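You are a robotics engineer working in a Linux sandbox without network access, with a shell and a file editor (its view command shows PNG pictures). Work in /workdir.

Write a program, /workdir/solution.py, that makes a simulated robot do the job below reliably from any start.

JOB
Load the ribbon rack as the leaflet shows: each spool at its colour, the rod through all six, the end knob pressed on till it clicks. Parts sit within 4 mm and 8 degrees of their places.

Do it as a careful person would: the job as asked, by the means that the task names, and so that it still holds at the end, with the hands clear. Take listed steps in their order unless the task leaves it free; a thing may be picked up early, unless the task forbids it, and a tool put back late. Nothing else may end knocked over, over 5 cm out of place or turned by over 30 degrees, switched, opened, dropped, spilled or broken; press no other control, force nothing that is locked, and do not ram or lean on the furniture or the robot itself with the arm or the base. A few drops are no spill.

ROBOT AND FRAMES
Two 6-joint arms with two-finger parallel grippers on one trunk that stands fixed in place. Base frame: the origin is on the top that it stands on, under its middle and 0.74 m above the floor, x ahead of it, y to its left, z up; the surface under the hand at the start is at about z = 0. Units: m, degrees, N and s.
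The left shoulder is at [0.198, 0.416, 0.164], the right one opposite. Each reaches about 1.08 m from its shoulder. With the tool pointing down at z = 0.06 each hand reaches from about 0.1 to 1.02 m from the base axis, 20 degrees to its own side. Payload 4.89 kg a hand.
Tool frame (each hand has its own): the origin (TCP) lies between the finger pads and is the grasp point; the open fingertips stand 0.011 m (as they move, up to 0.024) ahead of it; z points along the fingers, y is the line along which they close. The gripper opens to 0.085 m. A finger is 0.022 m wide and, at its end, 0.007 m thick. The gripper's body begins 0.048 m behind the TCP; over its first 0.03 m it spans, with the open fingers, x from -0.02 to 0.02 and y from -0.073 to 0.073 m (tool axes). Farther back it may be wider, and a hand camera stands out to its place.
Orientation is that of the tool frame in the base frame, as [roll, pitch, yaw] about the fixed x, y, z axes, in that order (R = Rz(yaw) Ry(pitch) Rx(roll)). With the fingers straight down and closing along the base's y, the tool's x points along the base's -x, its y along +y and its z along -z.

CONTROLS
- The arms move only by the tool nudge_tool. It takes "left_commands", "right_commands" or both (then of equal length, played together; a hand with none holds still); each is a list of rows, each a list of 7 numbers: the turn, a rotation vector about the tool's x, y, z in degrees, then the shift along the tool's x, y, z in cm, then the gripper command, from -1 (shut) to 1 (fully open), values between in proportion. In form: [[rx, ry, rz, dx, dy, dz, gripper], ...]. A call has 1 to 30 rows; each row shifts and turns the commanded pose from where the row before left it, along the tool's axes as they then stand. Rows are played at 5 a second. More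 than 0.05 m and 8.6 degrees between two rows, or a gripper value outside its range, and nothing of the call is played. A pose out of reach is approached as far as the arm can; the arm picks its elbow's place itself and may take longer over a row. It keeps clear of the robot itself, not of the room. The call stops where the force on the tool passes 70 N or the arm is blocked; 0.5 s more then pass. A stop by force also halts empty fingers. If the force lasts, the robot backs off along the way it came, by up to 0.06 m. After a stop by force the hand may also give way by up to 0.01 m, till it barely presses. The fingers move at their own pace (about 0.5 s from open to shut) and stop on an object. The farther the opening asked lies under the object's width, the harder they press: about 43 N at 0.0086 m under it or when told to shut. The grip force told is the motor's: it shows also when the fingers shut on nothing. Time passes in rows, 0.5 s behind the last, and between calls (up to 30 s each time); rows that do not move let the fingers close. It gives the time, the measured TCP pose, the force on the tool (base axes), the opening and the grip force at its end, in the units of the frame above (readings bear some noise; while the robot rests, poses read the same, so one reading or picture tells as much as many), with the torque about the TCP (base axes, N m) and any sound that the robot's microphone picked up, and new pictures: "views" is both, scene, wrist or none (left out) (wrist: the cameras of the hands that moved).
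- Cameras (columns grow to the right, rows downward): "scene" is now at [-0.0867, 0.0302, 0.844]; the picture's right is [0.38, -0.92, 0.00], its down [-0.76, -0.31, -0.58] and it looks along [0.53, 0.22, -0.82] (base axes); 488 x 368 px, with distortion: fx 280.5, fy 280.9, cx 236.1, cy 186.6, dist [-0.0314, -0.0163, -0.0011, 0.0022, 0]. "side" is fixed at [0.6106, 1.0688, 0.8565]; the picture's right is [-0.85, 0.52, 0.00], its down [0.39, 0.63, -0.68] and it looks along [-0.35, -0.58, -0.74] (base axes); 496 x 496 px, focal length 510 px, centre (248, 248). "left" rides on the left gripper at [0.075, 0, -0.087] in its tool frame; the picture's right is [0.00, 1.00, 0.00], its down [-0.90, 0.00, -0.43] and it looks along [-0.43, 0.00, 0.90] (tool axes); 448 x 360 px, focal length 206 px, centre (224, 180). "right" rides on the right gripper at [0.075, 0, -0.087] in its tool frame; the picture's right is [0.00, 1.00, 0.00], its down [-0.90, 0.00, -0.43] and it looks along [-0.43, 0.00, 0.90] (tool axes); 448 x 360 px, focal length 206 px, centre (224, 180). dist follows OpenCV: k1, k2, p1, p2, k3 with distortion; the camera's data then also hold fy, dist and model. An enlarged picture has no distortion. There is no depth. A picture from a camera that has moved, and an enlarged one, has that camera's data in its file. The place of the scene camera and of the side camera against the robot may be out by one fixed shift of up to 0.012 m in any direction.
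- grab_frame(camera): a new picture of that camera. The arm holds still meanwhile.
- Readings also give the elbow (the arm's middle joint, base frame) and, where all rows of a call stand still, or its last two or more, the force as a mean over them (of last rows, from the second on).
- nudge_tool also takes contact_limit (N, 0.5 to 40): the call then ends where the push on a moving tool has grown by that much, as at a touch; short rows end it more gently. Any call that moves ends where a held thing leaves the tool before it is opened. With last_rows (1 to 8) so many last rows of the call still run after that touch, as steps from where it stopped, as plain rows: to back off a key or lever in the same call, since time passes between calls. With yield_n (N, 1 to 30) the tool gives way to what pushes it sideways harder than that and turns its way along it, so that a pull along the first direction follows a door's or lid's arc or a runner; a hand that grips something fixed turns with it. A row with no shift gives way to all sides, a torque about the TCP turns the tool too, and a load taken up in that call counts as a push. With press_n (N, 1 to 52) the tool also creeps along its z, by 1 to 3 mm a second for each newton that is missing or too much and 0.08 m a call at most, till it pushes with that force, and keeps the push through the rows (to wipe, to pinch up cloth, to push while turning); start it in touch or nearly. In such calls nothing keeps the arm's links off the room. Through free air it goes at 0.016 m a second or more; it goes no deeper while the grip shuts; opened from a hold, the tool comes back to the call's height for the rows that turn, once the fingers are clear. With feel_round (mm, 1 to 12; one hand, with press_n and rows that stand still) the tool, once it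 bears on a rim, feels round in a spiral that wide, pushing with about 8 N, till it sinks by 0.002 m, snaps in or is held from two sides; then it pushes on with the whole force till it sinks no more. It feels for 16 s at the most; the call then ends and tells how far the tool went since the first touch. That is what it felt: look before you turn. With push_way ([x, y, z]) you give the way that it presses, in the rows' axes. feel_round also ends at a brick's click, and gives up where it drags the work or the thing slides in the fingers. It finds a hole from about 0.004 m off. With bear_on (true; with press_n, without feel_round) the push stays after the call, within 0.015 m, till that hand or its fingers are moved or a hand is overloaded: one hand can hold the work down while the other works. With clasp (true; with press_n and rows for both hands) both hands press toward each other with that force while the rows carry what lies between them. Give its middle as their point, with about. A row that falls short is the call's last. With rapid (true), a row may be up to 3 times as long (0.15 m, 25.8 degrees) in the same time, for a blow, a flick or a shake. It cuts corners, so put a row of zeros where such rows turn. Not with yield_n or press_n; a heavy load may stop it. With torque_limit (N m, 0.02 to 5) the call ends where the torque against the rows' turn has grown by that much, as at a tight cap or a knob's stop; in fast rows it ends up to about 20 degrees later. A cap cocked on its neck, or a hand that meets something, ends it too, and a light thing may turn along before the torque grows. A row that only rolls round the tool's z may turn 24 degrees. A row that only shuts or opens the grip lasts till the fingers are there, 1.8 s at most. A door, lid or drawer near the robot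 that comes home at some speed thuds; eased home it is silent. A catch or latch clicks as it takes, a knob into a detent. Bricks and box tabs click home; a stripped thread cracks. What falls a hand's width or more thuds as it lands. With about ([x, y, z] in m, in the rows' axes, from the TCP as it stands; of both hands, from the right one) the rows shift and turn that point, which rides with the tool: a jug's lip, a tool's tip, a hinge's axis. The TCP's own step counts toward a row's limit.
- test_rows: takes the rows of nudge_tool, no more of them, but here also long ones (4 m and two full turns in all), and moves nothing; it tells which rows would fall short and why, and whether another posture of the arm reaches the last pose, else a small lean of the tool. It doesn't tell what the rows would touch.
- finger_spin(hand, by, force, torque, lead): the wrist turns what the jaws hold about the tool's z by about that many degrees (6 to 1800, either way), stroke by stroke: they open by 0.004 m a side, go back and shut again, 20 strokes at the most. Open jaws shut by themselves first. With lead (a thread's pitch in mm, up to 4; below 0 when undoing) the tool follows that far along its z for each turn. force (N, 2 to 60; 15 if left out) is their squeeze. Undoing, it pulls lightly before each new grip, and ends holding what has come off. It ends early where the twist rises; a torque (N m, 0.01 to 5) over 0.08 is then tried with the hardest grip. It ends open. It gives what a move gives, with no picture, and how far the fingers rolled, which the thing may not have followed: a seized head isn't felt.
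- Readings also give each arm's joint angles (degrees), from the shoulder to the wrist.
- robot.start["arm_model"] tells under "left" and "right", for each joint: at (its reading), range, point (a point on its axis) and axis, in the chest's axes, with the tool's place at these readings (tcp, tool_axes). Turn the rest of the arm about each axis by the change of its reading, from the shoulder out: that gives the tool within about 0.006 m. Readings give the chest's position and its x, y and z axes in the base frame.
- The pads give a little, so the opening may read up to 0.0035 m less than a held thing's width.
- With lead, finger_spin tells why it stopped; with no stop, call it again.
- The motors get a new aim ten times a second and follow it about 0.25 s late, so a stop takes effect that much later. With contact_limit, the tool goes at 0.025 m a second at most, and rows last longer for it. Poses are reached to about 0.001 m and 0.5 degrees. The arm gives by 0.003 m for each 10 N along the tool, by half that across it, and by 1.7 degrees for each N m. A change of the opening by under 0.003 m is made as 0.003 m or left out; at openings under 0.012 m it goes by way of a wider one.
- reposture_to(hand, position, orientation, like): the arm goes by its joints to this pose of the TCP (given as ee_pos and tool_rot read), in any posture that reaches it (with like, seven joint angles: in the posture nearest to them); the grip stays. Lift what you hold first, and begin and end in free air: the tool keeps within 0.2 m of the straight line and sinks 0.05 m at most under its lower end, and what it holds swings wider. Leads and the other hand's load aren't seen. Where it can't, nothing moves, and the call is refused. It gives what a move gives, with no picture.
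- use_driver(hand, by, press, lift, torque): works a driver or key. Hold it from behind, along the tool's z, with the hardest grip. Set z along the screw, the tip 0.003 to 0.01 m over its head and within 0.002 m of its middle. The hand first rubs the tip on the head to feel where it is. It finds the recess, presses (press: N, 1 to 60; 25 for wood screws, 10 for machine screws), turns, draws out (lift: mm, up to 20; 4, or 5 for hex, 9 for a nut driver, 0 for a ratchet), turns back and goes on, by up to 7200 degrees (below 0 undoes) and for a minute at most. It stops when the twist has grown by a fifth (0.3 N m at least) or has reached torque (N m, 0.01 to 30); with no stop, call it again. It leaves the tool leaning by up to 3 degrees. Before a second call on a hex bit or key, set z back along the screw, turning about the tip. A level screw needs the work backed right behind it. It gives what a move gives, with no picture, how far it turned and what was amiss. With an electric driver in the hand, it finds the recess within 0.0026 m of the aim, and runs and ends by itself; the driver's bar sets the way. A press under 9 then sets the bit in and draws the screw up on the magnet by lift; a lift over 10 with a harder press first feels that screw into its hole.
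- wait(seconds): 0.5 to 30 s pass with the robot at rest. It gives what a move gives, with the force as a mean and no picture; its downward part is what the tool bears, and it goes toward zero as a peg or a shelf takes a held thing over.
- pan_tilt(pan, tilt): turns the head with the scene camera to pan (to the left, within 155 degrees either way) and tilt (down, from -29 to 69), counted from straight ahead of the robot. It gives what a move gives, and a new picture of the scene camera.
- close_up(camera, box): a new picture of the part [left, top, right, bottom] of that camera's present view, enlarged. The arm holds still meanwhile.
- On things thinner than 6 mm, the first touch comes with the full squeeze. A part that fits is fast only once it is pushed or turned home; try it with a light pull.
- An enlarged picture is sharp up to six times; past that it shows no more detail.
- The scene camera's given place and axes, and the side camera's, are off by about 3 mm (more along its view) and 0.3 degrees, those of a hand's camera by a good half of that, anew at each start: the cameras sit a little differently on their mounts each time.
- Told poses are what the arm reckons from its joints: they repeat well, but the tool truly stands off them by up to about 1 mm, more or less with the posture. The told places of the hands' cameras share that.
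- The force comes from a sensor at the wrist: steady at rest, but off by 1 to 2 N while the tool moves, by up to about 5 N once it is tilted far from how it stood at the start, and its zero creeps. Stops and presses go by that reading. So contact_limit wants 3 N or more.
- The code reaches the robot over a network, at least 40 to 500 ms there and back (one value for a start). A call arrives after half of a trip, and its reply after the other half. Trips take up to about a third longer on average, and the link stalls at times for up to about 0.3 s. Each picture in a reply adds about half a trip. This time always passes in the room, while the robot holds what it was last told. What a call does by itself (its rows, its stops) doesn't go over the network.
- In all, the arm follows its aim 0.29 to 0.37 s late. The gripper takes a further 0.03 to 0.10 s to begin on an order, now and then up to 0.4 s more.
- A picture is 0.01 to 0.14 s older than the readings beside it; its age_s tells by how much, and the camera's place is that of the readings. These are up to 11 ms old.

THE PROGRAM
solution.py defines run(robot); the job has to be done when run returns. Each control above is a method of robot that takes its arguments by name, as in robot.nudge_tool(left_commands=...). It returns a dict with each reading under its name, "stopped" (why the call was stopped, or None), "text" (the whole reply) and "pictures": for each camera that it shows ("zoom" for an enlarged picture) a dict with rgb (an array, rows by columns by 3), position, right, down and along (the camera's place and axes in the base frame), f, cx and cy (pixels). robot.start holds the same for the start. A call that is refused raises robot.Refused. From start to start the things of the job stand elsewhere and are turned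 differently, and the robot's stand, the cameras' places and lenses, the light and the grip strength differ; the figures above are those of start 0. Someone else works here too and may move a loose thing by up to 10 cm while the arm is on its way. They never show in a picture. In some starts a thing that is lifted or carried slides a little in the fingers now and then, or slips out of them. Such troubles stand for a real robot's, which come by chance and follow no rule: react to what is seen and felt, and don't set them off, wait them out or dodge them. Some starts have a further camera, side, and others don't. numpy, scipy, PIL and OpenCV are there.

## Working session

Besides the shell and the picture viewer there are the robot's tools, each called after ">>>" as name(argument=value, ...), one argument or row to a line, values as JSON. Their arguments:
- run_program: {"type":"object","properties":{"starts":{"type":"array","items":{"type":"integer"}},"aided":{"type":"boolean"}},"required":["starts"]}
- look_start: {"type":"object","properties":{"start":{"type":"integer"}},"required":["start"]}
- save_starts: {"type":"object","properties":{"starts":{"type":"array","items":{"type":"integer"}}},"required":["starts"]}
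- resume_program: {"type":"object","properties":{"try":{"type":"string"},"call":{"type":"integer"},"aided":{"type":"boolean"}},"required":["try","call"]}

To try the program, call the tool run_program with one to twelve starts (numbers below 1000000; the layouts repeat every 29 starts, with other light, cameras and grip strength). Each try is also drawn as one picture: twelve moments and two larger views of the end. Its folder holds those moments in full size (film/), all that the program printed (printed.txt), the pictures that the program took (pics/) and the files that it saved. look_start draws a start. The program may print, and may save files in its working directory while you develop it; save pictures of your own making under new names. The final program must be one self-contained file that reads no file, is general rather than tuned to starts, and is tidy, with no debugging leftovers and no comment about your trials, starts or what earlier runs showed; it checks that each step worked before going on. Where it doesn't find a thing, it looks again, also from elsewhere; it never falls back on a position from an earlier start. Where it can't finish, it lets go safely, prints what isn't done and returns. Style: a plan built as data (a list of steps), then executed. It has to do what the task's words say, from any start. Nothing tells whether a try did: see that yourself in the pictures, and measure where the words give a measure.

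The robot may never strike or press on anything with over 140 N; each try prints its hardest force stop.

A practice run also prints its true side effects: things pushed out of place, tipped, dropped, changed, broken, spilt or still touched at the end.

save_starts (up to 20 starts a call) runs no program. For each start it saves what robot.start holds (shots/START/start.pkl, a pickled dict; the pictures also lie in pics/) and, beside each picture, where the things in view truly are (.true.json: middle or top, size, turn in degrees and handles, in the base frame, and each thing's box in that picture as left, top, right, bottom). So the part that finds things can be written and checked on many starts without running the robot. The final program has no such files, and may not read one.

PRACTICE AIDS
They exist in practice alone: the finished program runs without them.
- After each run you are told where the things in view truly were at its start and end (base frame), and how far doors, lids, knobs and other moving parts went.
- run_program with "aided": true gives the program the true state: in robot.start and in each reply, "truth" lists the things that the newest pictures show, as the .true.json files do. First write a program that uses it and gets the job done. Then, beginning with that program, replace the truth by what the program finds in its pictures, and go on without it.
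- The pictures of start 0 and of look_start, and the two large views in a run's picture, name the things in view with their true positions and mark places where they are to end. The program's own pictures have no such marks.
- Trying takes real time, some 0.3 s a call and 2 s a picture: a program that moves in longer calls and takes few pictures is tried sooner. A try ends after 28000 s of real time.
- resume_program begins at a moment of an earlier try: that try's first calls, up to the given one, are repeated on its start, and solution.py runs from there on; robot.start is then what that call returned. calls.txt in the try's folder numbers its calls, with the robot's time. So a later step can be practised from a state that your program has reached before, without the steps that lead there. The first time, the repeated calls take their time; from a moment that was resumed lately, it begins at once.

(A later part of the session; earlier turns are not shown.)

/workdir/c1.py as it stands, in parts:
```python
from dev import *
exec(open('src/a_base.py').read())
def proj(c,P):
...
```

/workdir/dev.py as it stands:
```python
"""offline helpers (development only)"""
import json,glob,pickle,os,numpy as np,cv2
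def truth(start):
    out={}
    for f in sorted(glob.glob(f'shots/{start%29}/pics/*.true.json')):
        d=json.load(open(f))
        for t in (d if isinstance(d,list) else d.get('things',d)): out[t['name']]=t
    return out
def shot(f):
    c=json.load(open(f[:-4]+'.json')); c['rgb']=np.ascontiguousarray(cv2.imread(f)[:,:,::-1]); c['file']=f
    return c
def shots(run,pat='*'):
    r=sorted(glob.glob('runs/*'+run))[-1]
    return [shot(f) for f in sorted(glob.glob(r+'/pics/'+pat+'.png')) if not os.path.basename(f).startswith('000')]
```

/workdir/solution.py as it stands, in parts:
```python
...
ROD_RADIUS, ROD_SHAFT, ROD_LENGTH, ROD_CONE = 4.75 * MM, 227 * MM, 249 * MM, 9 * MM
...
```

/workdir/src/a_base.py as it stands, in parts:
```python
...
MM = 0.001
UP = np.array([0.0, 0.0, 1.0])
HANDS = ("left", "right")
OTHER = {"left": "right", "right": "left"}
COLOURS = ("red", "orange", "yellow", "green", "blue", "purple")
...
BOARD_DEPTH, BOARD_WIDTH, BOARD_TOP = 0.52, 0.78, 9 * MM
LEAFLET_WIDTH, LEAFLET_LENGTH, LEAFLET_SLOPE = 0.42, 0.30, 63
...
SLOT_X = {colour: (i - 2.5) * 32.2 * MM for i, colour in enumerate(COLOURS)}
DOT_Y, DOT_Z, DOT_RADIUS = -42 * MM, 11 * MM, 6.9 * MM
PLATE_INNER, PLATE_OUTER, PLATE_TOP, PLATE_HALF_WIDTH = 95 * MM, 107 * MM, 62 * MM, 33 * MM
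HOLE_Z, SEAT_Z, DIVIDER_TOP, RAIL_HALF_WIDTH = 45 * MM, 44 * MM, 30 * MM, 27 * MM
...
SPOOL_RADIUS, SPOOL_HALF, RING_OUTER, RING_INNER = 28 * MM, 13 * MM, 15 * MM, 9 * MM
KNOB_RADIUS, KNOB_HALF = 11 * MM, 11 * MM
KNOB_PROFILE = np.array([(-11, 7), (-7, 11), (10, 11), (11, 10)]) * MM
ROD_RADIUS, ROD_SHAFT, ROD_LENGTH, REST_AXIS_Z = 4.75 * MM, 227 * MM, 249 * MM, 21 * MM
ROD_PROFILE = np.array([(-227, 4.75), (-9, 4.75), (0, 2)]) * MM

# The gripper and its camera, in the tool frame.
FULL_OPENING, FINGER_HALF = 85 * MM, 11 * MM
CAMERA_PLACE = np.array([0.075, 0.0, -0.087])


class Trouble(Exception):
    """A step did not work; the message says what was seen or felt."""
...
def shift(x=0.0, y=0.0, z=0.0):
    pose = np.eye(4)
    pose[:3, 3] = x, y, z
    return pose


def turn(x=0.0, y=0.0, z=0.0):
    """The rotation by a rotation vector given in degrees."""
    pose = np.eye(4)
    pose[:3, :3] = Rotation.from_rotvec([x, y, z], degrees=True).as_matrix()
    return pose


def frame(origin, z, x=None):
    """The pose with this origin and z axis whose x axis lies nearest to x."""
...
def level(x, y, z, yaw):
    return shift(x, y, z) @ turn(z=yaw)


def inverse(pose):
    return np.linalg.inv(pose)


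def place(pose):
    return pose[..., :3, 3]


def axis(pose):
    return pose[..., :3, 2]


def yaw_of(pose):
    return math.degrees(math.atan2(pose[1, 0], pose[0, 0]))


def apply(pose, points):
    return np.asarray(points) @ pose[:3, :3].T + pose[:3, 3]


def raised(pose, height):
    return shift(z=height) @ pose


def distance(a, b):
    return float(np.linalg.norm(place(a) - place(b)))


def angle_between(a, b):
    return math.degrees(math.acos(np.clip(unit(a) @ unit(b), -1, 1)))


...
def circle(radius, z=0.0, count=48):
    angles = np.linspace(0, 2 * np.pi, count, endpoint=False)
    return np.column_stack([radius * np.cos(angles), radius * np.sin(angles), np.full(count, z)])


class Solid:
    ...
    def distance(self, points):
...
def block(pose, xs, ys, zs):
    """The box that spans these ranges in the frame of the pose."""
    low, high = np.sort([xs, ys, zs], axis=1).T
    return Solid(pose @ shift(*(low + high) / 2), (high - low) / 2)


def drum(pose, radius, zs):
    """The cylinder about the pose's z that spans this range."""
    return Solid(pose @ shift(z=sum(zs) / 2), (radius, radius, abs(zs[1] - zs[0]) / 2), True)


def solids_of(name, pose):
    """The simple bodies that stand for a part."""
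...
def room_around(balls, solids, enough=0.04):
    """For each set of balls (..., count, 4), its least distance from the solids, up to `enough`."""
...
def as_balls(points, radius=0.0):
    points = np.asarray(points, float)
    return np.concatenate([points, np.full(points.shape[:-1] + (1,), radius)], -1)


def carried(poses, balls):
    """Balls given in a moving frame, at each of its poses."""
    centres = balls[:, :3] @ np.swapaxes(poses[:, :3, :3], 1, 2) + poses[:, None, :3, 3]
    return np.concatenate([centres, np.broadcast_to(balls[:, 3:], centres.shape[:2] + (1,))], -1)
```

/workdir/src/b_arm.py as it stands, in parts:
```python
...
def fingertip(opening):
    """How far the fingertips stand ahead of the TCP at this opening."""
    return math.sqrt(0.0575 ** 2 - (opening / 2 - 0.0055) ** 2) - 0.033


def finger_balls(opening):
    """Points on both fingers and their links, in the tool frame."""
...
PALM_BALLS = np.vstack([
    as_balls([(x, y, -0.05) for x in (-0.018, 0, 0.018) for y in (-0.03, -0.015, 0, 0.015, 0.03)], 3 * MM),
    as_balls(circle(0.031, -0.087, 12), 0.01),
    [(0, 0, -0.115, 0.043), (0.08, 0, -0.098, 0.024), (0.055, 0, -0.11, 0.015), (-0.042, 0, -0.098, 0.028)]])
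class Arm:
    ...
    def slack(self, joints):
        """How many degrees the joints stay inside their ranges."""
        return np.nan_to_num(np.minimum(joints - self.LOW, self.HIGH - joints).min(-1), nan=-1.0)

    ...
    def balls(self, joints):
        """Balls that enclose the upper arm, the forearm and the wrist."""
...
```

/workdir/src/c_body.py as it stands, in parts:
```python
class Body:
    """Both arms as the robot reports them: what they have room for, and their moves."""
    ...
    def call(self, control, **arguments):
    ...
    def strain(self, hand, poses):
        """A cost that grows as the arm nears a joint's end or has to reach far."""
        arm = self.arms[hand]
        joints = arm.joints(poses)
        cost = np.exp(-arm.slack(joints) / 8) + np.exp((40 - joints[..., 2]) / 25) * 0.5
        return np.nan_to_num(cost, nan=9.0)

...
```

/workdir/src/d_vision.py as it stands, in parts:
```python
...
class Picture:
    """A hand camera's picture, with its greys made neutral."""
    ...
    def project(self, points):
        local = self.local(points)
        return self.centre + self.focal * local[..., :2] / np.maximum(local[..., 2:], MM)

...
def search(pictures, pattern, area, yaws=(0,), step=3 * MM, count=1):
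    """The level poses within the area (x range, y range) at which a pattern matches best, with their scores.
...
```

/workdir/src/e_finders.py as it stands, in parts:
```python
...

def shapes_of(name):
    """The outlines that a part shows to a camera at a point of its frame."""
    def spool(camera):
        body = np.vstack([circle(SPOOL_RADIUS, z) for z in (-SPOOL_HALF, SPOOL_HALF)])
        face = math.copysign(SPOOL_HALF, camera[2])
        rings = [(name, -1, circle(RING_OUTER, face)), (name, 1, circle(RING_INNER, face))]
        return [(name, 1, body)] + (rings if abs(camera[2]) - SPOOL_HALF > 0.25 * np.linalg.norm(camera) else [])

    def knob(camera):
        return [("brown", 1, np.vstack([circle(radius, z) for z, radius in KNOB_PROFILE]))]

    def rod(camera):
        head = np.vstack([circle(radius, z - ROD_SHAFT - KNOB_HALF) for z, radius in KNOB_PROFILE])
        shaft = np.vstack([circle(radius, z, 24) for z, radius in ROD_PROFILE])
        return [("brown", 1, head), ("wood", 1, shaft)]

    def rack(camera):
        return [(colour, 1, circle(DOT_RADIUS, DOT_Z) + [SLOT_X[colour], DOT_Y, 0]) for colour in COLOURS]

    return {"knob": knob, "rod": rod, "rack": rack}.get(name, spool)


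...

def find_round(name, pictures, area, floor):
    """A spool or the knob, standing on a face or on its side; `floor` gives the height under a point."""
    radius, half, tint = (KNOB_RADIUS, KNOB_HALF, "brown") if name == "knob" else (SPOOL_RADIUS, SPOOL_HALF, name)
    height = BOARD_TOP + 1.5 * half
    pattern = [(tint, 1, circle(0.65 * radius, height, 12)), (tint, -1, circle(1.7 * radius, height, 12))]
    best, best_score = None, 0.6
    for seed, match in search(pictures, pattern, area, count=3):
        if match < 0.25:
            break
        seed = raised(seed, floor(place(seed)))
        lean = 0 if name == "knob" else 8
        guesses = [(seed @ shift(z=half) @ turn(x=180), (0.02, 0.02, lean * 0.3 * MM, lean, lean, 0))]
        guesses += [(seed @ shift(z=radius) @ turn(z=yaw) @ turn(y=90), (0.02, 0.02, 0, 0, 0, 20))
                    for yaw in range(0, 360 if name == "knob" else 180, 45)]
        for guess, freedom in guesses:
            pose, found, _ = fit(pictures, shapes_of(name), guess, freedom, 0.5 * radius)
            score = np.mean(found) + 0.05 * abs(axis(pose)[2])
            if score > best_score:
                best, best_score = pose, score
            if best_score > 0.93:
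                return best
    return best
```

```bash
cd /workdir && python3 - <<'EOF'
s=open('src/e_finders.py').read()
old=s[s.index('    def rod(camera):'):s.index('    def rack(camera):')]
new='''    def rod(camera):
        head = np.vstack([circle(radius, z - ROD_SHAFT - KNOB_HALF) for z, radius in KNOB_PROFILE])
        return [("brown", 1, head), ("wood", 1, rod_end(0.024))]

'''
s=s.replace(old,new)
s=s.replace('''def shapes_of(name):''','''def rod_end(length):
    """The cloud of the rod's last stretch, up to its tip."""
    return np.vstack([circle(ROD_RADIUS, -length, 24), circle(ROD_RADIUS, -ROD_CONE, 24), circle(2 * MM, 0, 24)])


def shapes_of(name):''')
old=s[s.index('def find_round('):]
new='''def find_round(name, pictures, area, floor, taken=()):
    """A spool or the knob, on a face or on its side, away from the taken points.

    `floor` gives the height of what lies under a point.
    """
    radius, half, tint = (KNOB_RADIUS, KNOB_HALF, "brown") if name == "knob" else (SPOOL_RADIUS, SPOOL_HALF, name)
    height = BOARD_TOP + 1.5 * half
    pattern = [(tint, 1, circle(0.65 * radius, height, 12)), (tint, -1, circle(1.7 * radius, height, 12))]
    lean = 0 if name == "knob" else 8
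    best, best_score = None, 0.6
    for seed, match in search(pictures, pattern, area, count=4):
        if match < 0.25 or any(math.dist(place(seed)[:2], point[:2]) < 0.04 for point in taken):
            continue
        seed = raised(seed, floor(place(seed)))
        guesses = [(seed @ shift(z=half) @ turn(x=180), (0.02, 0.02, lean * 0.3 * MM, lean, lean, 0))]
        guesses += [(seed @ shift(z=radius) @ turn(z=yaw) @ turn(y=90), (0.02, 0.02, 0, 0, 0, 20))
                    for yaw in range(0, 360 if name == "knob" else 180, 45)]
        for guess, freedom in guesses:
            pose, found, _ = fit(pictures, shapes_of(name), guess, freedom, 0.5 * radius)
            score = np.mean(found) + 0.05 * abs(axis(pose)[2])
            if score > best_score:
                best, best_score = pose, score
            if best_score > 0.93:
                return best
    return best
'''
s=s.replace(old,new)
open('src/e_finders.py','w').write(s)
s=open('src/a_base.py').read()
s=s.replace('''ROD_RADIUS, ROD_SHAFT, ROD_LENGTH, REST_AXIS_Z = 4.75 * MM, 227 * MM, 249 * MM, 21 * MM
ROD_PROFILE = np.array([(-227, 4.75), (-9, 4.75), (0, 2)]) * MM
''','''ROD_RADIUS, ROD_SHAFT, ROD_LENGTH, ROD_CONE, REST_AXIS_Z = 4.75 * MM, 227 * MM, 249 * MM, 9 * MM, 21 * MM
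''')
s=s.replace('''FULL_OPENING, FINGER_HALF = 85 * MM, 11 * MM
CAMERA_PLACE = np.array([0.075, 0.0, -0.087])
''','''FULL_OPENING, FINGER_HALF = 85 * MM, 11 * MM
CAMERA_PLACE, CLEAR_SIGHT = np.array([0.075, 0.0, -0.087]), np.array([-0.2, 0.0, 0.98])
''')
s=s.replace('''def inverse(pose):''','''def downward(x, y, z, yaw=0.0, lean=0.0):
    """A tool pose that points down; a positive lean brings the camera to the upper side."""
    return level(x, y, z, yaw) @ turn(y=180 + lean)


def inverse(pose):''')
open('src/a_base.py','w').write(s)
EOF
python3 c3.py | grep -o "rod (array.*" 
cat > src/f_table.py <<'EOF'


# ---------------------------------------------------------------- what is known of the table

def seat(colour):
    """A spool's place in the rack's frame."""
    return shift(SLOT_X[colour], 0, SEAT_Z) @ turn(y=90)


def on_rod_axis(x):
    """The pose, in the rack's frame, of a rod that points to the red end and has its tip at x."""
    return shift(x, 0, HOLE_Z) @ turn(y=-90)


ROD_HOME = on_rod_axis(PLATE_OUTER - ROD_SHAFT)
KNOB_HOME = shift(-PLATE_OUTER - KNOB_HALF, 0, HOLE_Z) @ turn(y=90)


class Table:
    """The board, the leaflet, the loose parts and those that have been fitted to the rack."""

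    CLUTTER_TOP, LEAFLET_TOP = 0.08, 0.29

    def __init__(self):
        self.board = self.leaflet = None
        self.loose, self.fitted = {}, {}

    def pose(self, name):
        return self.loose["rack"] @ self.fitted[name] if name in self.fitted else self.loose[name]

    def floor(self, point):
        x, y, _ = np.abs(apply(inverse(self.board), point))
        return BOARD_TOP if x < BOARD_DEPTH / 2 and y < BOARD_WIDTH / 2 else 0.0

    def area(self, margin=0.06):
        """The x range and y range of the board in front of the leaflet, with a margin."""
        x, y, _ = place(self.board)
        return ((x - BOARD_DEPTH / 2 - margin, self.leaflet[0, 3]),
                (y - BOARD_WIDTH / 2 - margin, y + BOARD_WIDTH / 2 + margin))

    def ground(self):
        top = block(np.eye(4), (-2, 2), (-2, 2), (-1, 0))
        if self.board is None:
            return [top]
        return [top, block(self.board, (-BOARD_DEPTH / 2, BOARD_DEPTH / 2), (-BOARD_WIDTH / 2, BOARD_WIDTH / 2),
                           (-1, BOARD_TOP))]

    def fixtures(self):
        """The robot's head on its pole, the leaflet, and whatever may stand beside the board."""
        base = np.eye(4)
        solids = [drum(base, 0.04, (0, 0.8)), drum(shift(-0.04), 0.12, (0.72, 1.0)),
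                  block(base, (0.75, 2), (-2, 2), (0, 2))]
        if self.leaflet is None:
            return solids + [block(base, (0.32, 2), (-2, 2), (0, self.LEAFLET_TOP)),
                             block(base, (-2, 2), (-2, 2), (0, self.CLUTTER_TOP))]
        half, y = LEAFLET_WIDTH / 2 + 0.012, self.board[1, 3]
        solids.append(block(raised(self.leaflet, BOARD_TOP) @ turn(y=-LEAFLET_SLOPE), (0, LEAFLET_LENGTH),
                            (-half, half), (-0.2, 3 * MM)))
        for side in (-1, 1):
            solids += [block(self.board, (-0.3, 0.3), (side * (BOARD_WIDTH / 2 + 0.02), side * 2), (0, self.CLUTTER_TOP)),
                       block(base, (0.38, 2), (y + side * 0.5, side * 2), (0, self.LEAFLET_TOP))]
        if "rack" not in self.loose and not self.fitted and len(self.loose) < 3:
            solids.append(block(self.board, (-0.3, 0.3), (-0.4, 0.4), (0, self.CLUTTER_TOP)))
        return solids

    def things(self, without=()):
        """The fixtures and every part but those named."""
        names = [name for name in (*self.loose, *self.fitted) if name not in without]
        return self.fixtures() + [solid for name in names for solid in solids_of(name, self.pose(name))]

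    def solids(self, without=()):
        return self.ground() + self.things(without)

    def free_spots(self, without, count):
        """Points on the board, well apart, that have the most room around them."""
        xs, ys = np.arange(0.045 - BOARD_DEPTH / 2, 0.1, 0.01), np.arange(-0.33, 0.331, 0.01)
        spots = apply(self.board, [(x, y, BOARD_TOP) for x in xs for y in ys])
        room = room_around(as_balls(spots + 0.015 * UP)[:, None], self.things(without), 0.15)
        room = np.minimum(room, 2 * (apply(inverse(self.board), spots)[:, 0] + BOARD_DEPTH / 2))
        chosen = []
        while len(chosen) < count and room.max() > 0.045:
            chosen.append((spots[np.argmax(room)], room.max()))
            room[np.linalg.norm(spots - chosen[-1][0], axis=1) < 0.055] = 0
        return chosen


class Eyes:
    """The two hand cameras."""

    MOST_ZOOM = 5

    def __init__(self, body):
        self.body = body
        self.mount = {hand: np.eye(4) for hand in HANDS}
        self.lens = {hand: Picture(body.reading["pictures"][hand], np.eye(4)) for hand in HANDS}
        for hand, lens in self.lens.items():
            lens.pose = inverse(body.pose(hand)) @ lens.pose

    def pixels(self, hand, tool, points):
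        return self.lens[hand].project(apply(inverse(tool), points))

    def wide(self, hand):
        return Picture(self.body.call("grab_frame", camera=hand)["pictures"][hand], self.mount[hand])

    def close(self, hand, points, margin=0.015):
        """An enlarged picture of the part of the view that holds the points."""
        size = np.array(self.lens[hand].rgb.shape[1::-1])
        corners = np.array(list(itertools.product((-margin, margin), (-margin, margin), (0,))))
        pixels = self.pixels(hand, self.body.pose(hand), (np.reshape(points, (-1, 1, 3)) + corners).reshape(-1, 3))
        low, high = np.clip([pixels.min(0), pixels.max(0)], 0, size)
        span = size * max(((high - low) / size).max(), 1 / self.MOST_ZOOM)
        corner = np.clip((low + high - span) / 2, 0, size - span)
        box = [round(float(v)) for v in (*corner, *(corner + span))]
        return Picture(self.body.call("close_up", camera=hand, box=box)["pictures"]["zoom"], self.mount[hand])
EOF
cat > src/g_planner.py <<'EOF'


# ---------------------------------------------------------------- choosing grips and places

def leaning_grip(half, width, lean, spare):
    """The tool's pose in the frame of a round part that is taken aslant from behind its z.

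    The fingers' leading corners lie on the part's axis, `spare` short of its far face.
    """
    return shift(z=half - spare) @ turn(y=lean) @ shift(math.copysign(FINGER_HALF, lean), 0, -fingertip(width))


def grip_from_above(point, along, width, depth):
    """The tool's pose with its x along a level direction and its fingertips `depth` under a point."""
    return frame(point + (fingertip(width) - depth) * UP, -UP, along)


def balls_of(name, pose):
    return as_balls(np.vstack([solid.skin() for solid in solids_of(name, pose)]))


class Planner:
    """Rates the ways to do a thing by the room that they leave and the strain on the arm."""

    HOVER = 0.085
    SPOOL_OPENING, KNOB_OPENING, ROD_OPENING, RACK_OPENING = 76 * MM, 46 * MM, 30 * MM, 76 * MM
    ROD_GRIP, ROD_FIRST_DEPTH = 176 * MM, 115 * MM

    def __init__(self, body, table):
        self.body, self.table = body, table

    def cost(self, hand, poses, openings, without, load=None, rises=(0, HOVER), others=None, least=2.5 * MM):
        """For each pose, what it costs to come down to it from above; infinite where there is no room."""
        poses = np.array(poses).reshape(-1, 4, 4)
        things, ground = self.table.things(without), self.table.ground()
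        cost, room = np.zeros(len(poses)), np.full(len(poses), 0.04)
        for opening in openings:
            tool = carried(poses, np.vstack([PALM_BALLS, finger_balls(opening)]))
            room[room_around(tool, ground) < 1.5 * MM] = -1
        for rise in rises:
            left = np.flatnonzero(room > least)
            lifted = raised(poses[left], rise)
            room[left] = np.minimum(room[left], self.body.room(hand, lifted, things, max(openings), load, others))
            cost[left] = np.maximum(cost[left], self.body.strain(hand, lifted))
        left = np.flatnonzero(room > least)
        wrists = self.body.arms[hand].balls(self.body.arms[hand].joints(poses[left]))[2]
        room[left] = np.minimum(room[left], room_around(wrists, ground) if len(left) else 0)
        return np.where(room > least, cost + 3 * np.exp(-room.clip(0) / 0.007), np.inf)

    def effort(self, hand, poses):
        """A small cost for the way from where the hand stands."""
        arm = self.body.arms[hand]
        way = np.abs(arm.joints(np.array(poses)) - arm.joints(self.body.aim[hand])).max(-1)
        return np.nan_to_num(way, nan=360.0) / 500

    @staticmethod
    def cheapest(options, what):
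        """The rest of the option whose first entry, its cost, is lowest."""
        options = [option for option in options if np.isfinite(option[0])]
        if not options:
            raise Trouble(f"no hand has room to {what}")
        return min(options, key=lambda option: option[0])[1:]

    # Views.

    def views(self, hand, target, reach, yaws=range(0, 360, 20), leans=(0, 20, -20), others=None):
        """(cost, pose) of tool poses from which the camera sees the target past the fingers."""
        ways = list(itertools.product(yaws, leans))
        poses = [downward(*target, *way) @ shift(*-(CAMERA_PLACE + reach * CLEAR_SIGHT)) for way in ways]
        cost = self.cost(hand, poses, [self.body.opening(hand)], (), self.body.load[hand], (0,), others, 0.015)
        return list(zip(cost + [abs(lean) / 60 for _, lean in ways], poses))

    def view(self, target, reach, hands=HANDS, **options):
        return self.cheapest([(cost + self.effort(hand, pose), hand, pose) for hand in hands
                              for cost, pose in self.views(hand, target, reach, **options)], "look")

    # Spools.

    def over_slot(self, colour, rack):
        """The tool's pose with the spool in its seat and the camera toward the rack's middle."""
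        return grip_from_above(place(rack @ seat(colour)), -np.sign(SLOT_X[colour]) * rack[:3, 0],
                               2 * SPOOL_RADIUS, 0.012)

    def slot_cost(self, hand, colour, rack):
        return self.cost(hand, self.over_slot(colour, rack), [0.066], ("rack", *COLOURS))[0]

    def rim_grips(self, hand, colour, poses):
        """(cost, pose) of the better grip on each spool that stands on its rim."""
        grips = [[frame(place(pose), -UP + axis(pose) * axis(pose)[2], sign * axis(pose))
                  @ shift(z=0.012 - fingertip(2 * SPOOL_RADIUS)) for sign in (-1, 1)] for pose in poses]
        costs = self.cost(hand, grips, [self.SPOOL_OPENING], [colour]).reshape(-1, 2)
        costs += self.effort(hand, grips) / 2
        return [(cost.min(), pair[cost.argmin()]) for cost, pair in zip(costs, grips)]

    def seating(self, colour):
        """The hand and the grip that take a standing spool to its slot."""
        options = []
        for hand in HANDS:
            (cost, grip), = self.rim_grips(hand, colour, [self.table.pose(colour)])
            options.append((cost + self.slot_cost(hand, colour, self.table.pose("rack")), hand, grip))
        return self.cheapest(options, f"take the standing {colour} spool")

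    def leaning_grips(self, hand, name, lean, opening):
        """(cost, pose) of the best grip with this lean on a spool or the knob."""
        half, width = (KNOB_HALF, 2 * KNOB_RADIUS) if name == "knob" else (SPOOL_HALF, 2 * SPOOL_RADIUS)
        pose = self.table.pose(name)
        if name != "knob" and axis(pose)[2] > 0:
            pose = pose @ turn(x=180)
        ways = list(itertools.product(range(0, 360, 12), (3.5 * MM, 6.5 * MM)))
        grips = np.array([pose @ turn(z=spin) @ leaning_grip(half, width, lean, spare) for spin, spare in ways])
        cost = self.cost(hand, grips, [width, opening], [name]) + self.effort(hand, grips)
        cost += [60 * spare for _, spare in ways]
        return cost.min(), grips[cost.argmin()]

    def standing_up(self, colour):
        """The hand, its grip on a lying spool, and the tool's pose with that spool set on its rim."""
        spots = self.table.free_spots([colour], 10)
        ways = [(spot + SPOOL_RADIUS * UP, room, yaw) for spot, room in spots for yaw in range(0, 360, 30)]
        if not ways:
            raise Trouble("there is no free spot on the board")
        stands = [level(*centre, yaw) @ turn(y=90) for centre, _, yaw in ways]
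        rack, spool = self.table.pose("rack"), self.table.pose(colour)
        onward = {hand: np.array([cost for cost, _ in self.rim_grips(hand, colour, stands)])
                  + self.slot_cost(hand, colour, rack) for hand in HANDS}
        spot_cost = np.array([2 * math.exp(-room / 0.05) + math.dist(centre, place(spool)) for centre, room, _ in ways])
        options = []
        for hand, lean in itertools.product(HANDS, (55, 45, 35, 65, 25, -25, -35, -45)):
            cost, grip = self.leaning_grips(hand, colour, lean, self.SPOOL_OPENING)
            if np.isfinite(cost):
                held = place(inverse(grip) @ spool)
                downs = np.array([downward(*centre, yaw, lean - math.copysign(90, lean)) @ shift(*-held)
                                  for centre, _, yaw in ways])
                joints = self.body.arms[hand].joints
                costs = (self.cost(hand, downs, [self.SPOOL_OPENING], [colour]) + spot_cost
                         + np.minimum(onward[hand], onward[OTHER[hand]] + 0.5)
                         + np.nan_to_num(np.abs(joints(downs) - joints(grip)).max(-1)) / 300)
                options.append((cost + costs.min() + abs(lean - 50) / 150, hand, grip, downs[costs.argmin()]))
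        return self.cheapest(options, f"stand the {colour} spool on its rim")

    # The rod and the knob.

    def rod_grip(self, rod, sign):
        return grip_from_above(place(rod @ shift(z=-self.ROD_GRIP)), sign * axis(rod), 2 * ROD_RADIUS, 8 * MM)

    def threading(self, rack, sign):
        """The right hand's poses with the rod before the purple plate and part way in."""
        return [self.rod_grip(rack @ on_rod_axis(PLATE_OUTER - depth), sign) for depth in (-0.02, self.ROD_FIRST_DEPTH)]

    @staticmethod
    def pusher(rack, x, sign=1):
        """The right hand's pose with the edge of its shut fingers on the rod's axis at x."""
        return grip_from_above(apply(rack, [x + FINGER_HALF, 0, HOLE_Z]), -sign * rack[:3, 0], 0, 0.013)

    def brace(self, rack, sign=1):
        """The left hand's pose with the edges of its open fingers on the red plate."""
        return grip_from_above(apply(rack, [-PLATE_OUTER - FINGER_HALF, 0, HOLE_Z]), sign * rack[:3, 0],
                               self.ROD_OPENING, 0.012)

    @staticmethod
    def knob_on_axis(rack, held, gap=0.0):
        """The tool's pose with the knob, held at this pose in the tool frame, before its place on the rod."""
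        knob = rack @ KNOB_HOME @ shift(z=-gap)
        return (frame(place(knob), axis(knob), -UP) @ inverse(frame(place(held), axis(held), UP)))

    # The rack.

    def rack_grip(self, rack, sign):
        return grip_from_above(apply(rack, [0, 0, DOT_Z]), sign * rack[:3, 0], 2 * RAIL_HALF_WIDTH, -2.5 * MM)

    def working_cost(self, racks):
        """How hard the loading, the threading and the pressing are with the rack at each of these poses."""
        parts = ("rack", "rod", "knob", *COLOURS)

        def worst(hand, poses_of, opening, load=None):
            poses = [poses_of(rack) for rack in racks]
            return self.cost(hand, poses, [opening], parts, load).reshape(len(racks), -1).max(1)

        knob = inverse(leaning_grip(KNOB_HALF, 2 * KNOB_RADIUS, 55, 3.5 * MM))
        rod = balls_of("rod", inverse(self.rod_grip(ROD_HOME, 1)) @ ROD_HOME)[::6]
        costs = [np.min([worst(hand, lambda rack: [self.over_slot(colour, rack) for colour in half], 0.066)
                         for hand in HANDS], 0) for half in (("red", "yellow"), ("green", "purple"))]
        costs += [worst("right", lambda rack: self.threading(rack, 1), self.ROD_OPENING, rod),
                  worst("right", lambda rack: [self.pusher(rack, x) for x in (0.12, 0.26)], 0),
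                  worst("left", lambda rack: [self.brace(rack)], self.ROD_OPENING),
                  worst("left", lambda rack: [self.knob_on_axis(rack, knob, gap) for gap in (-0.015, 0.04)],
                        self.KNOB_OPENING)]
        return np.sum(costs, 0)

    def rack_cost(self, racks):
        """The working cost, and more where a rack crowds another part or overhangs the board."""
        skin = carried(np.array(racks), balls_of("rack", np.eye(4))[::3])
        rest = [solid for name in ("rest", "rod") if name in self.table.loose
                for solid in solids_of(name, self.table.pose(name))]
        room = np.minimum(room_around(skin, self.table.things(("rack", "rest", "rod", *self.table.fitted)), 0.1),
                          room_around(skin, rest, 0.1) + 0.01)
        inset = apply(inverse(self.table.board), skin[..., :3])[..., 0].min(1) + BOARD_DEPTH / 2
        cost = np.where((room > 0.012) & (inset > -0.01), 5 * np.exp(-room / 0.02) + np.exp(-inset / 0.02), np.inf)
        left = np.flatnonzero(np.isfinite(cost))
        if len(left):
            cost[left] += self.working_cost([racks[i] for i in left])
        return cost

    def rack_move(self):
        """None if the rack stands well; otherwise the hand, its grip and its pose at a better place."""
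        now = self.table.pose("rack")
        ways = list(itertools.product(np.arange(-0.21, 0.0, 0.015), np.arange(-0.03, 0.16, 0.015), (0, -12, 12, -24, 24)))
        racks = [self.table.board @ level(x, y, BOARD_TOP, askew - 90) for x, y, askew in ways]
        costs = self.rack_cost(racks) + [abs(askew) / 50 for _, _, askew in ways]
        costs += [distance(rack, now) for rack in racks]
        if angle_between(now[:3, 0], [0, -1, 0]) < 28 and self.rack_cost([now])[0] < costs.min() + 0.8:
            return None
        options = []
        for hand, sign in itertools.product(HANDS, (-1, 1)):
            grip, goals = self.rack_grip(now, sign), [self.rack_grip(racks[i], sign) for i in np.argsort(costs)[:20]]
            at_grip, *at_goals = self.cost(hand, [grip, *goals], [self.RACK_OPENING], ["rack"])
            joints = self.body.arms[hand].joints
            swing = np.nan_to_num(np.abs(joints(np.array(goals)) - joints(grip)).max(-1)) / 200
            options += [(at_grip + cost, hand, grip, goal) for cost, goal in zip(at_goals + swing + np.sort(costs)[:20], goals)]
        return self.cheapest(options, "turn the rack")
EOF
cat > p1.py <<'EOF'
"""offline planner check on the true layouts"""
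from dev import *
import sys,time
for f in ('a_base','b_arm','c_body','d_vision','e_finders','f_table','g_planner'): exec(open(f'src/{f}.py').read())
class R: pass
def world(s):
    T=truth(s); r=R(); r.start=pickle.load(open(f'shots/{s}/start.pkl','rb'))
    b=Body(r); t=Table()
    rest=T.get('rod rest') or T.get('spool rod')
    if rest is None or 'ribbon rack' not in T: return None
    yaw=T['rod rest']['yaw']+90 if 'rod rest' in T else 0
    t.board=level(*rest['centre'][:2],0,yaw)@shift(0.015,0.2); t.leaflet=t.board@shift(0.0625)
    rk=T['ribbon rack']; t.loose['rack']=level(*rk['centre'][:2],0.009,rk['yaw'])@shift(y=0.0055)
    t.loose['rest']=level(*rest['centre'][:2],0.009,yaw)
    t.loose['rod']=t.loose['rest']@shift(0,0.1225,0.021)@turn(x=-90)
    if 'rod end knob' in T: t.loose['knob']=shift(*T['rod end knob']['centre'])@turn(x=180)
    for c in COLOURS:
        k=T.get(c+' ribbon spool')
        if k is None: continue
        loc=apply(inverse(t.board),k['centre'])
        out=np.array([-1,0,0.]) if loc[0]+0.26<0.39-abs(loc[1]) else np.array([0,np.sign(loc[1]),0.])
        a=np.radians(k['tilt']); t.loose[c]=frame(k['centre'],-(UP*np.cos(a)+out*np.sin(a)))
    return b,t,Planner(b,t)
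if __name__=='__main__':
  for s in (map(int,sys.argv[1:]) if sys.argv[1:] else range(29)):
    w=world(s)
    if w is None: print(s,'incomplete'); continue
    b,t,p=w; t0=time.time(); line=f'{s} yb={t.board[1,3]:.2f} '
    orig=Planner.cheapest; last=[0]
    def ch(o,what):
        r=orig(o,what); last[0]=min(x[0] for x in o); return r
    p.cheapest=ch
    try:
        m=p.rack_move()
        if m:
            h,g,goal=m; y0=yaw_of(t.loose['rack']); t.loose['rack']=goal@inverse(g)@t.loose['rack']
            line+=f"rack {h[0]} {y0:.0f}->{yaw_of(t.loose['rack']):.0f} {np.round(place(inverse(t.board)@t.loose['rack'])[:2],2)} c{last[0]:.1f} |"
        else: line+=f"rack stays {yaw_of(t.loose['rack']):.0f} c{p.rack_cost([t.loose['rack']])[0]:.1f} |"
    except Trouble as e: line+=str(e)
    for c in COLOURS:
        if c not in t.loose: line+=f' {c}?'; continue
        try:
            h,g,d=p.standing_up(c); lean=np.degrees(np.arcsin(-(inverse(g)@t.loose[c])[0,2]))
            line+=f' {c[0]}:{h[0]}{lean:.0f} c{last[0]:.1f}'
            t.loose[c]=d@inverse(g)@t.loose[c]; h,g=p.seating(c); line+=h[0]
        except Trouble as e: line+=f' [{e}]'
        del t.loose[c]; t.fitted[c]=seat(c)
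    if 'knob' in t.loose: line+=' knob '+str([round(float(p.leaning_grips('left','knob',l,p.KNOB_OPENING)[0]),1) for l in (45,55,62)])
    print(line,f'{time.time()-t0:.0f}s',flush=True)
EOF
python3 p1.py
```

```text
rod (array([ 1.4, -1.5,  0. ]), array([-0.001,  1.   ,  0.   ])) 0.2
rod (array([-2. , -0.4, -1.1]), array([-0.018,  1.   ,  0.   ])) 0.2
rod (array([ 1.9, -6. , -0.8]), array([-0.003,  1.   ,  0.   ])) 0.2
rod (array([ 0.8, -1.6, -0.4]), array([-0.007,  1.   ,  0.   ])) 0.2
rod (array([ 1.2, -1.5, -1.1]), array([0.005, 1.   , 0.   ])) 0.2
rod (array([ 0.2, -3.1, -2. ]), array([-0.047,  0.999,  0.   ])) 0.2
rod (array([-0.9, -1.8, -0.3]), array([-0.001,  1.   ,  0.   ])) 0.2
rod (array([ 2.9,  0.1, -1. ]), array([0.017, 1.   , 0.   ])) 0.2
0 yb=0.34 rack stays -107 c2.9 | r:l55 c1.6l o:l45 c1.9l y:l55 c1.7l g:l45 c2.3l b:l45 c1.8l p:l55 c1.6l knob [0.7, 0.7, 0.7] 5s
1 yb=-0.25 rack l -14->-77 [-0.14  0.01] c2.5 | r:r65 c2.6r o:r45 c2.1r y:r65 c2.0r g:l55 c1.8l b:r45 c1.6r p:r55 c1.4r knob [0.6, 0.7, 0.9] 6s
2 yb=0.36 rack l -86->-90 [-0.09  0.06] c2.4 | r:l55 c1.8l o:l45 c2.4l y:l55 c1.4l g:l45 c2.6l b:l45 c2.0l p:l55 c1.7l knob [0.4, 0.6, 1.1] 6s
3 yb=0.34 rack l -19->-90 [-0.08  0.03] c4.1 | r:l55 c1.3l o:l45 c2.2l y:l55 c1.6l g:l55 c1.8l b:l45 c1.9l p:l55 c1.7l knob [0.4, 0.5, 0.8] 5s
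4 yb=0.34 rack l -25->-90 [-0.09  0.03] c3.1 | r:l55 c2.7l o:l55 c2.0l y:l55 c1.4l g:l55 c2.7l b:l45 c1.7l p:l55 c1.6l knob [0.5, 0.5, 0.7] 6s
5 yb=0.34 rack l 104->-102 [-0.12 -0.02] c3.9 | r:l55 c1.6l o:l55 c1.6l y:l55 c1.5l g:l45 c3.0l b:l45 c1.8l p:l55 c1.6l knob [0.5, 0.5, 0.5] 6s
6 yb=0.33 rack l 12->-91 [-0.11  0.03] c3.4 | r:l55 c2.0l o:l55 c2.0l y:l55 c1.6l g:l45 c2.1l b:l45 c1.6l p:l55 c1.5l knob [0.8, 0.9, 0.9] 5s
7 yb=-0.23 rack l -178->-90 [-0.11 -0.  ] c2.9 | r:r45 c2.5r o:r45 c1.7l y:r55 c2.1l g:r55 c1.6l b:l55 c1.6l p:r55 c1.6r knob [0.4, 0.5, 0.6] 6s
8 yb=0.34 rack l 170->-90 [-0.09  0.03] c3.1 | r:l55 c2.0l o:l45 c1.8l y:l55 c1.4l g:l55 c2.5l b:l45 c2.0l p:l55 c1.6l knob [0.6, 0.5, 0.6] 6s
9 yb=0.32 rack l -81->-101 [-0.11 -0.01] c2.8 | r:l45 c2.2l o:l45 c2.6l y:l55 c1.6l g:l55 c2.1l b:l45 c1.8l p:l55 c1.9l knob [0.6, 0.7, 1.0] 6s
10 yb=0.32 rack l -9->-90 [-0.08  0.04] c3.5 | r:l55 c1.5l o:l45 c2.1l y:l55 c1.6l g:l45 c2.5l b:l55 c1.7l p:l55 c1.7l knob [0.5, 0.5, 0.7] 6s
11 yb=0.34 rack l 28->-102 [-0.12 -0.01] c3.4 | r:l55 c1.9l o:l45 c2.1l y:l55 c1.5l g:l45 c1.9l b:l45 c1.7l p:l65 c1.6l knob [0.5, 0.5, 0.5] 6s
12 yb=0.34 rack l -90->-90 [-0.09  0.06] c2.3 | r:l55 c1.9l o:l45 c1.8l y:l55 c1.2l g:l45 c2.5l b:l45 c3.5l p:l55 c1.5l knob [0.5, 0.5, 0.6] 6s
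13 yb=0.34 rack l 29->-90 [-0.09  0.03] c3.0 | r:l45 c2.6l o:l55 c1.9l y:l55 c1.5l g:l55 c1.9l b:l45 c1.9l p:l55 c1.5l knob [0.7, 0.6, 0.8] 6s
14 yb=0.31 rack l 160->-102 [-0.11 -0.02] c3.1 | r:l45 c2.3l o:l45 c1.9l y:l55 c1.6l g:l45 c2.5l b:l55 c3.3l p:l55 c1.7l knob [0.4, 0.6, 1.0] 6s
15 yb=0.34 rack l 149->-102 [-0.11 -0.02] c3.6 | r:l55 c1.7l o:l45 c2.2l y:l55 c1.4l g:l55 c2.3l b:l45 c2.1l p:l55 c1.5l knob [0.4, 0.4, 0.5] 6s
16 yb=0.33 rack l -20->-103 [-0.09 -0.03] c3.7 | r:l55 c1.7l o:l55 c1.8l y:r55 c1.4l g:l45 c2.2l b:l55 c1.7l p:l55 c1.6l knob [0.6, 0.6, 0.7] 5s
17 yb=0.34 rack l 167->-90 [-0.11  0.05] c3.2 | r:l55 c2.0l o:l55 c1.7l y:l55 c1.5l g:l55 c2.2l b:l45 c1.8l p:l55 c1.5l knob [0.9, 1.0, 1.0] 6s
18 yb=0.34 no hand has room to turn the rack [no hand has room to stand the red spool on its rim] [no hand has room to stand the orange spool on its rim] [no hand has room to stand the yellow spool on its rim] g:l45 c2.8l b:l45 c2.4l p:l55 c2.2l knob [0.5, 0.7, 1.0] 5s
19 yb=0.34 rack stays -104 c2.3 | r:l55 c1.9l o:l45 c2.5l y:l55 c1.4l g:l55 c2.0l b:l55 c1.5l p:l55 c1.6l knob [0.4, 0.4, 0.5] 6s
20 yb=0.36 rack l -113->-90 [-0.09  0.03] c3.0 | r:r55 c2.2l o:l45 c1.7l y:l55 c1.4l g:l45 c2.2l b:l45 c2.0l p:l55 c1.5l knob [0.5, 0.5, 0.6] 6s
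21 yb=0.32 rack l -89->-101 [-0.09 -0.01] c3.1 | r:l55 c2.1l o:l45 c2.5l y:l55 c1.7l g:l55 c3.2l b:l45 c2.0l p:l55 c1.9l knob [0.5, 0.6, 1.0] 6s
22 yb=0.34 rack l -85->-90 [-0.09  0.03] c2.6 | r:l55 c1.7l o:l55 c1.7l y:l55 c1.6l g:l45 c2.2l [no hand has room to stand the blue spool on its rim] p:l55 c1.6l knob [0.8, 0.8, 0.8] 6s
23 yb=0.34 rack stays -92 c3.0 | r:l55 c1.8l o:l55 c2.2l y:l55 c1.8l g:l45 c2.5l b:l45 c1.6l p:l55 c1.6l knob [1.0, 1.0, 1.1] 5s
24 yb=0.05 rack stays -91 c2.1 | r:l55 c1.5l o:l45 c1.9l y:r55 c1.4l g:l55 c1.6l b:l55 c1.4l p:l55 c1.5l knob [1.1, 0.8, 1.4] 7s
25 yb=-0.27 rack l -170->-78 [-0.12  0.01] c2.8 | r:r55 c2.0r o:r55 c1.7r y:r55 c2.0r g:l55 c1.4l [no hand has room to stand the blue spool on its rim] p:r65 c1.4r knob [0.4, 0.5, 0.6] 6s
26 yb=0.34 rack stays -91 c3.3 | r:l45 c1.9l o:l45 c2.5l y:l55 c1.8l g:l45 c2.5l b:l45 c1.9l p:l55 c1.8l knob [0.4, 0.6, 0.7] 5s
27 yb=-0.24 rack l -169->-78 [-0.12  0.  ] c2.8 | r:r55 c2.3r o:r45 c1.8r y:r65 c2.1r g:l55 c1.4l b:r45 c1.4r p:r55 c1.4r knob [0.8, 1.2, 2.3] 6s
28 yb=0.32 rack l -89->-101 [-0.09 -0.01] c3.9 | r:l45 c1.6l o:l45 c2.1l y:l55 c2.0l g:l45 c2.2l b:l45 c1.5l p:l55 c1.7l knob [0.5, 0.5, 0.5] 5s
```

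```bash
cd /workdir && cat > p2.py <<'EOF'
from p1 import *
b,t,p=world(18)
for n,q in t.loose.items(): print(n,np.round(place(inverse(t.board)@q),3),round(yaw_of(q)))
now=t.pose('rack')
for h in HANDS: print(h,p.cost(h,[p.rack_grip(now,s) for s in (-1,1)],[p.RACK_OPENING],['rack']))
ways = list(itertools.product(np.arange(-0.21, 0.0, 0.015), np.arange(-0.03, 0.16, 0.015), (0, -12, 12, -24, 24)))
racks = [t.board @ level(x, y, BOARD_TOP, askew - 90) for x, y, askew in ways]
c=p.rack_cost(racks); print(np.isfinite(c).sum(),[(np.round(ways[i],3),round(c[i],1)) for i in np.argsort(c)[:4]])
for s in (22,25):
    b,t,p=world(s); print(np.round(place(inverse(t.board)@t.loose['blue']),3))
EOF
python3 p2.py
```

```text
rack [-0.133  0.045  0.009] 2
rest [-0.015 -0.2    0.009] 3
rod [-0.015 -0.078  0.03 ] 3
knob [-0.014  0.258  0.02 ] 0
red [-0.219 -0.313  0.022] 0
orange [-0.032  0.132  0.022] 0
yellow [-0.206 -0.109  0.022] 0
green [-0.177  0.321  0.022] 0
blue [-0.063  0.342  0.022] 0
purple [-0.177  0.139  0.022] 0
left [inf inf]
right [inf inf]
5 [(array([ -0.075,  -0.03 , -12.   ]), np.float64(3.6)), (array([ -0.09,  -0.03, -12.  ]), np.float64(4.3)), (array([ -0.09 ,  -0.015, -12.   ]), np.float64(4.7)), (array([ -0.06,  -0.03, -12.  ]), np.float64(4.9))]
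[-0.07  0.4   0.02]
[-0.043  0.404  0.02 ]
```

```bash
cd /workdir && cat > p2.py <<'EOF'
from p1 import *
b,t,p=world(18)
now=t.pose('rack'); print(place(now))
for h in HANDS:
  for s in (-1,1):
    g=p.rack_grip(now,s); a=b.arms[h]; j=a.joints(g)
    print(h,s,np.round(j),a.slack(j),b.room(h,g,[],0.076),[round(float(b.room(h,g,[x],0.076)[0]),3) for x in t.things(['rack'])])
EOF
python3 p2.py
```

```text
[0.27580805 0.37949665 0.009     ]
left -1 [-27. -36. 161. 125.  90. -25.] -1.5714992914935806 [-1.] [-1.0, -1.0, -1.0, -1.0, -1.0, -1.0, -1.0, -1.0, -1.0, -1.0, -1.0, -1.0, -1.0, -1.0, -1.0, -1.0, -1.0, -1.0, -1.0, -1.0]
left 1 [-27. -36. 161. 125.  90. 155.] -1.5714992914935806 [-1.] [-1.0, -1.0, -1.0, -1.0, -1.0, -1.0, -1.0, -1.0, -1.0, -1.0, -1.0, -1.0, -1.0, -1.0, -1.0, -1.0, -1.0, -1.0, -1.0, -1.0]
right -1 [ 66.  54.  54. 109.  90.  64.] 34.317983403121154 [0.04] [-0.023, 0.04, 0.04, 0.04, 0.04, 0.04, 0.04, 0.04, 0.04, 0.04, 0.04, 0.04, 0.04, 0.04, 0.04, 0.04, 0.04, 0.04, 0.04, 0.031]
right 1 [  66.   54.   54.  109.   90. -116.] 34.317983403121154 [0.04] [-0.023, 0.04, 0.04, 0.04, 0.04, 0.04, 0.04, 0.04, 0.04, 0.04, 0.04, 0.04, 0.04, 0.04, 0.04, 0.04, 0.04, 0.04, 0.04, 0.031]
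```

```bash
cd /workdir && python3 -c "
import pickle
d=pickle.load(open('shots/0/start.pkl','rb'))
print(d['arm_model']['right']['range'], d['arm_model']['right']['at']); print(d.keys())"; grep -rh -i "elbow\|fall short\|itself" runs/00[2-8]*/printed.txt | cut -c1-260 | sort | uniq | head -20
```

```text
[[-170.0, 170.0], [-95.0, 112.0], [0.0, 0.0], [2.0, 164.0], [-66.0, 273.0], [-170.0, 170.0], [-175.0, 175.0]] [42.81, 10.02, 0.0, 84.76, 94.8, 89.99, 42.75]
dict_keys(['stopped', 'text', 'clock', 'left_ee_pos', 'left_tool_rot', 'left_ft_force', 'left_wrist_torque', 'left_grip_width', 'left_grasp_force', 'left_joint angles', 'left_elbow', 'right_ee_pos', 'right_tool_rot', 'right_ft_force', 'right_wrist_torque', 'right_grip_width', 'right_grasp_force', 'right_joint angles', 'right_elbow', 'chest position', 'chest axes', 'head pan, tilt', 'pictures', 'arm_model'])
left_elbow: [-0.026, 0.4471, 0.5791]
left_elbow: [0.0351, 0.3909, 0.5869]
left_elbow: [0.0671, 0.433, 0.589]
left_elbow: [0.0819, 0.4659, 0.586]
right_elbow: [-0.027, -0.4471, 0.5792]
right_elbow: [-0.0271, -0.447, 0.5791]
right_elbow: [-0.0272, -0.447, 0.5792]
right_elbow: [0.1119, -0.3621, 0.582]
```

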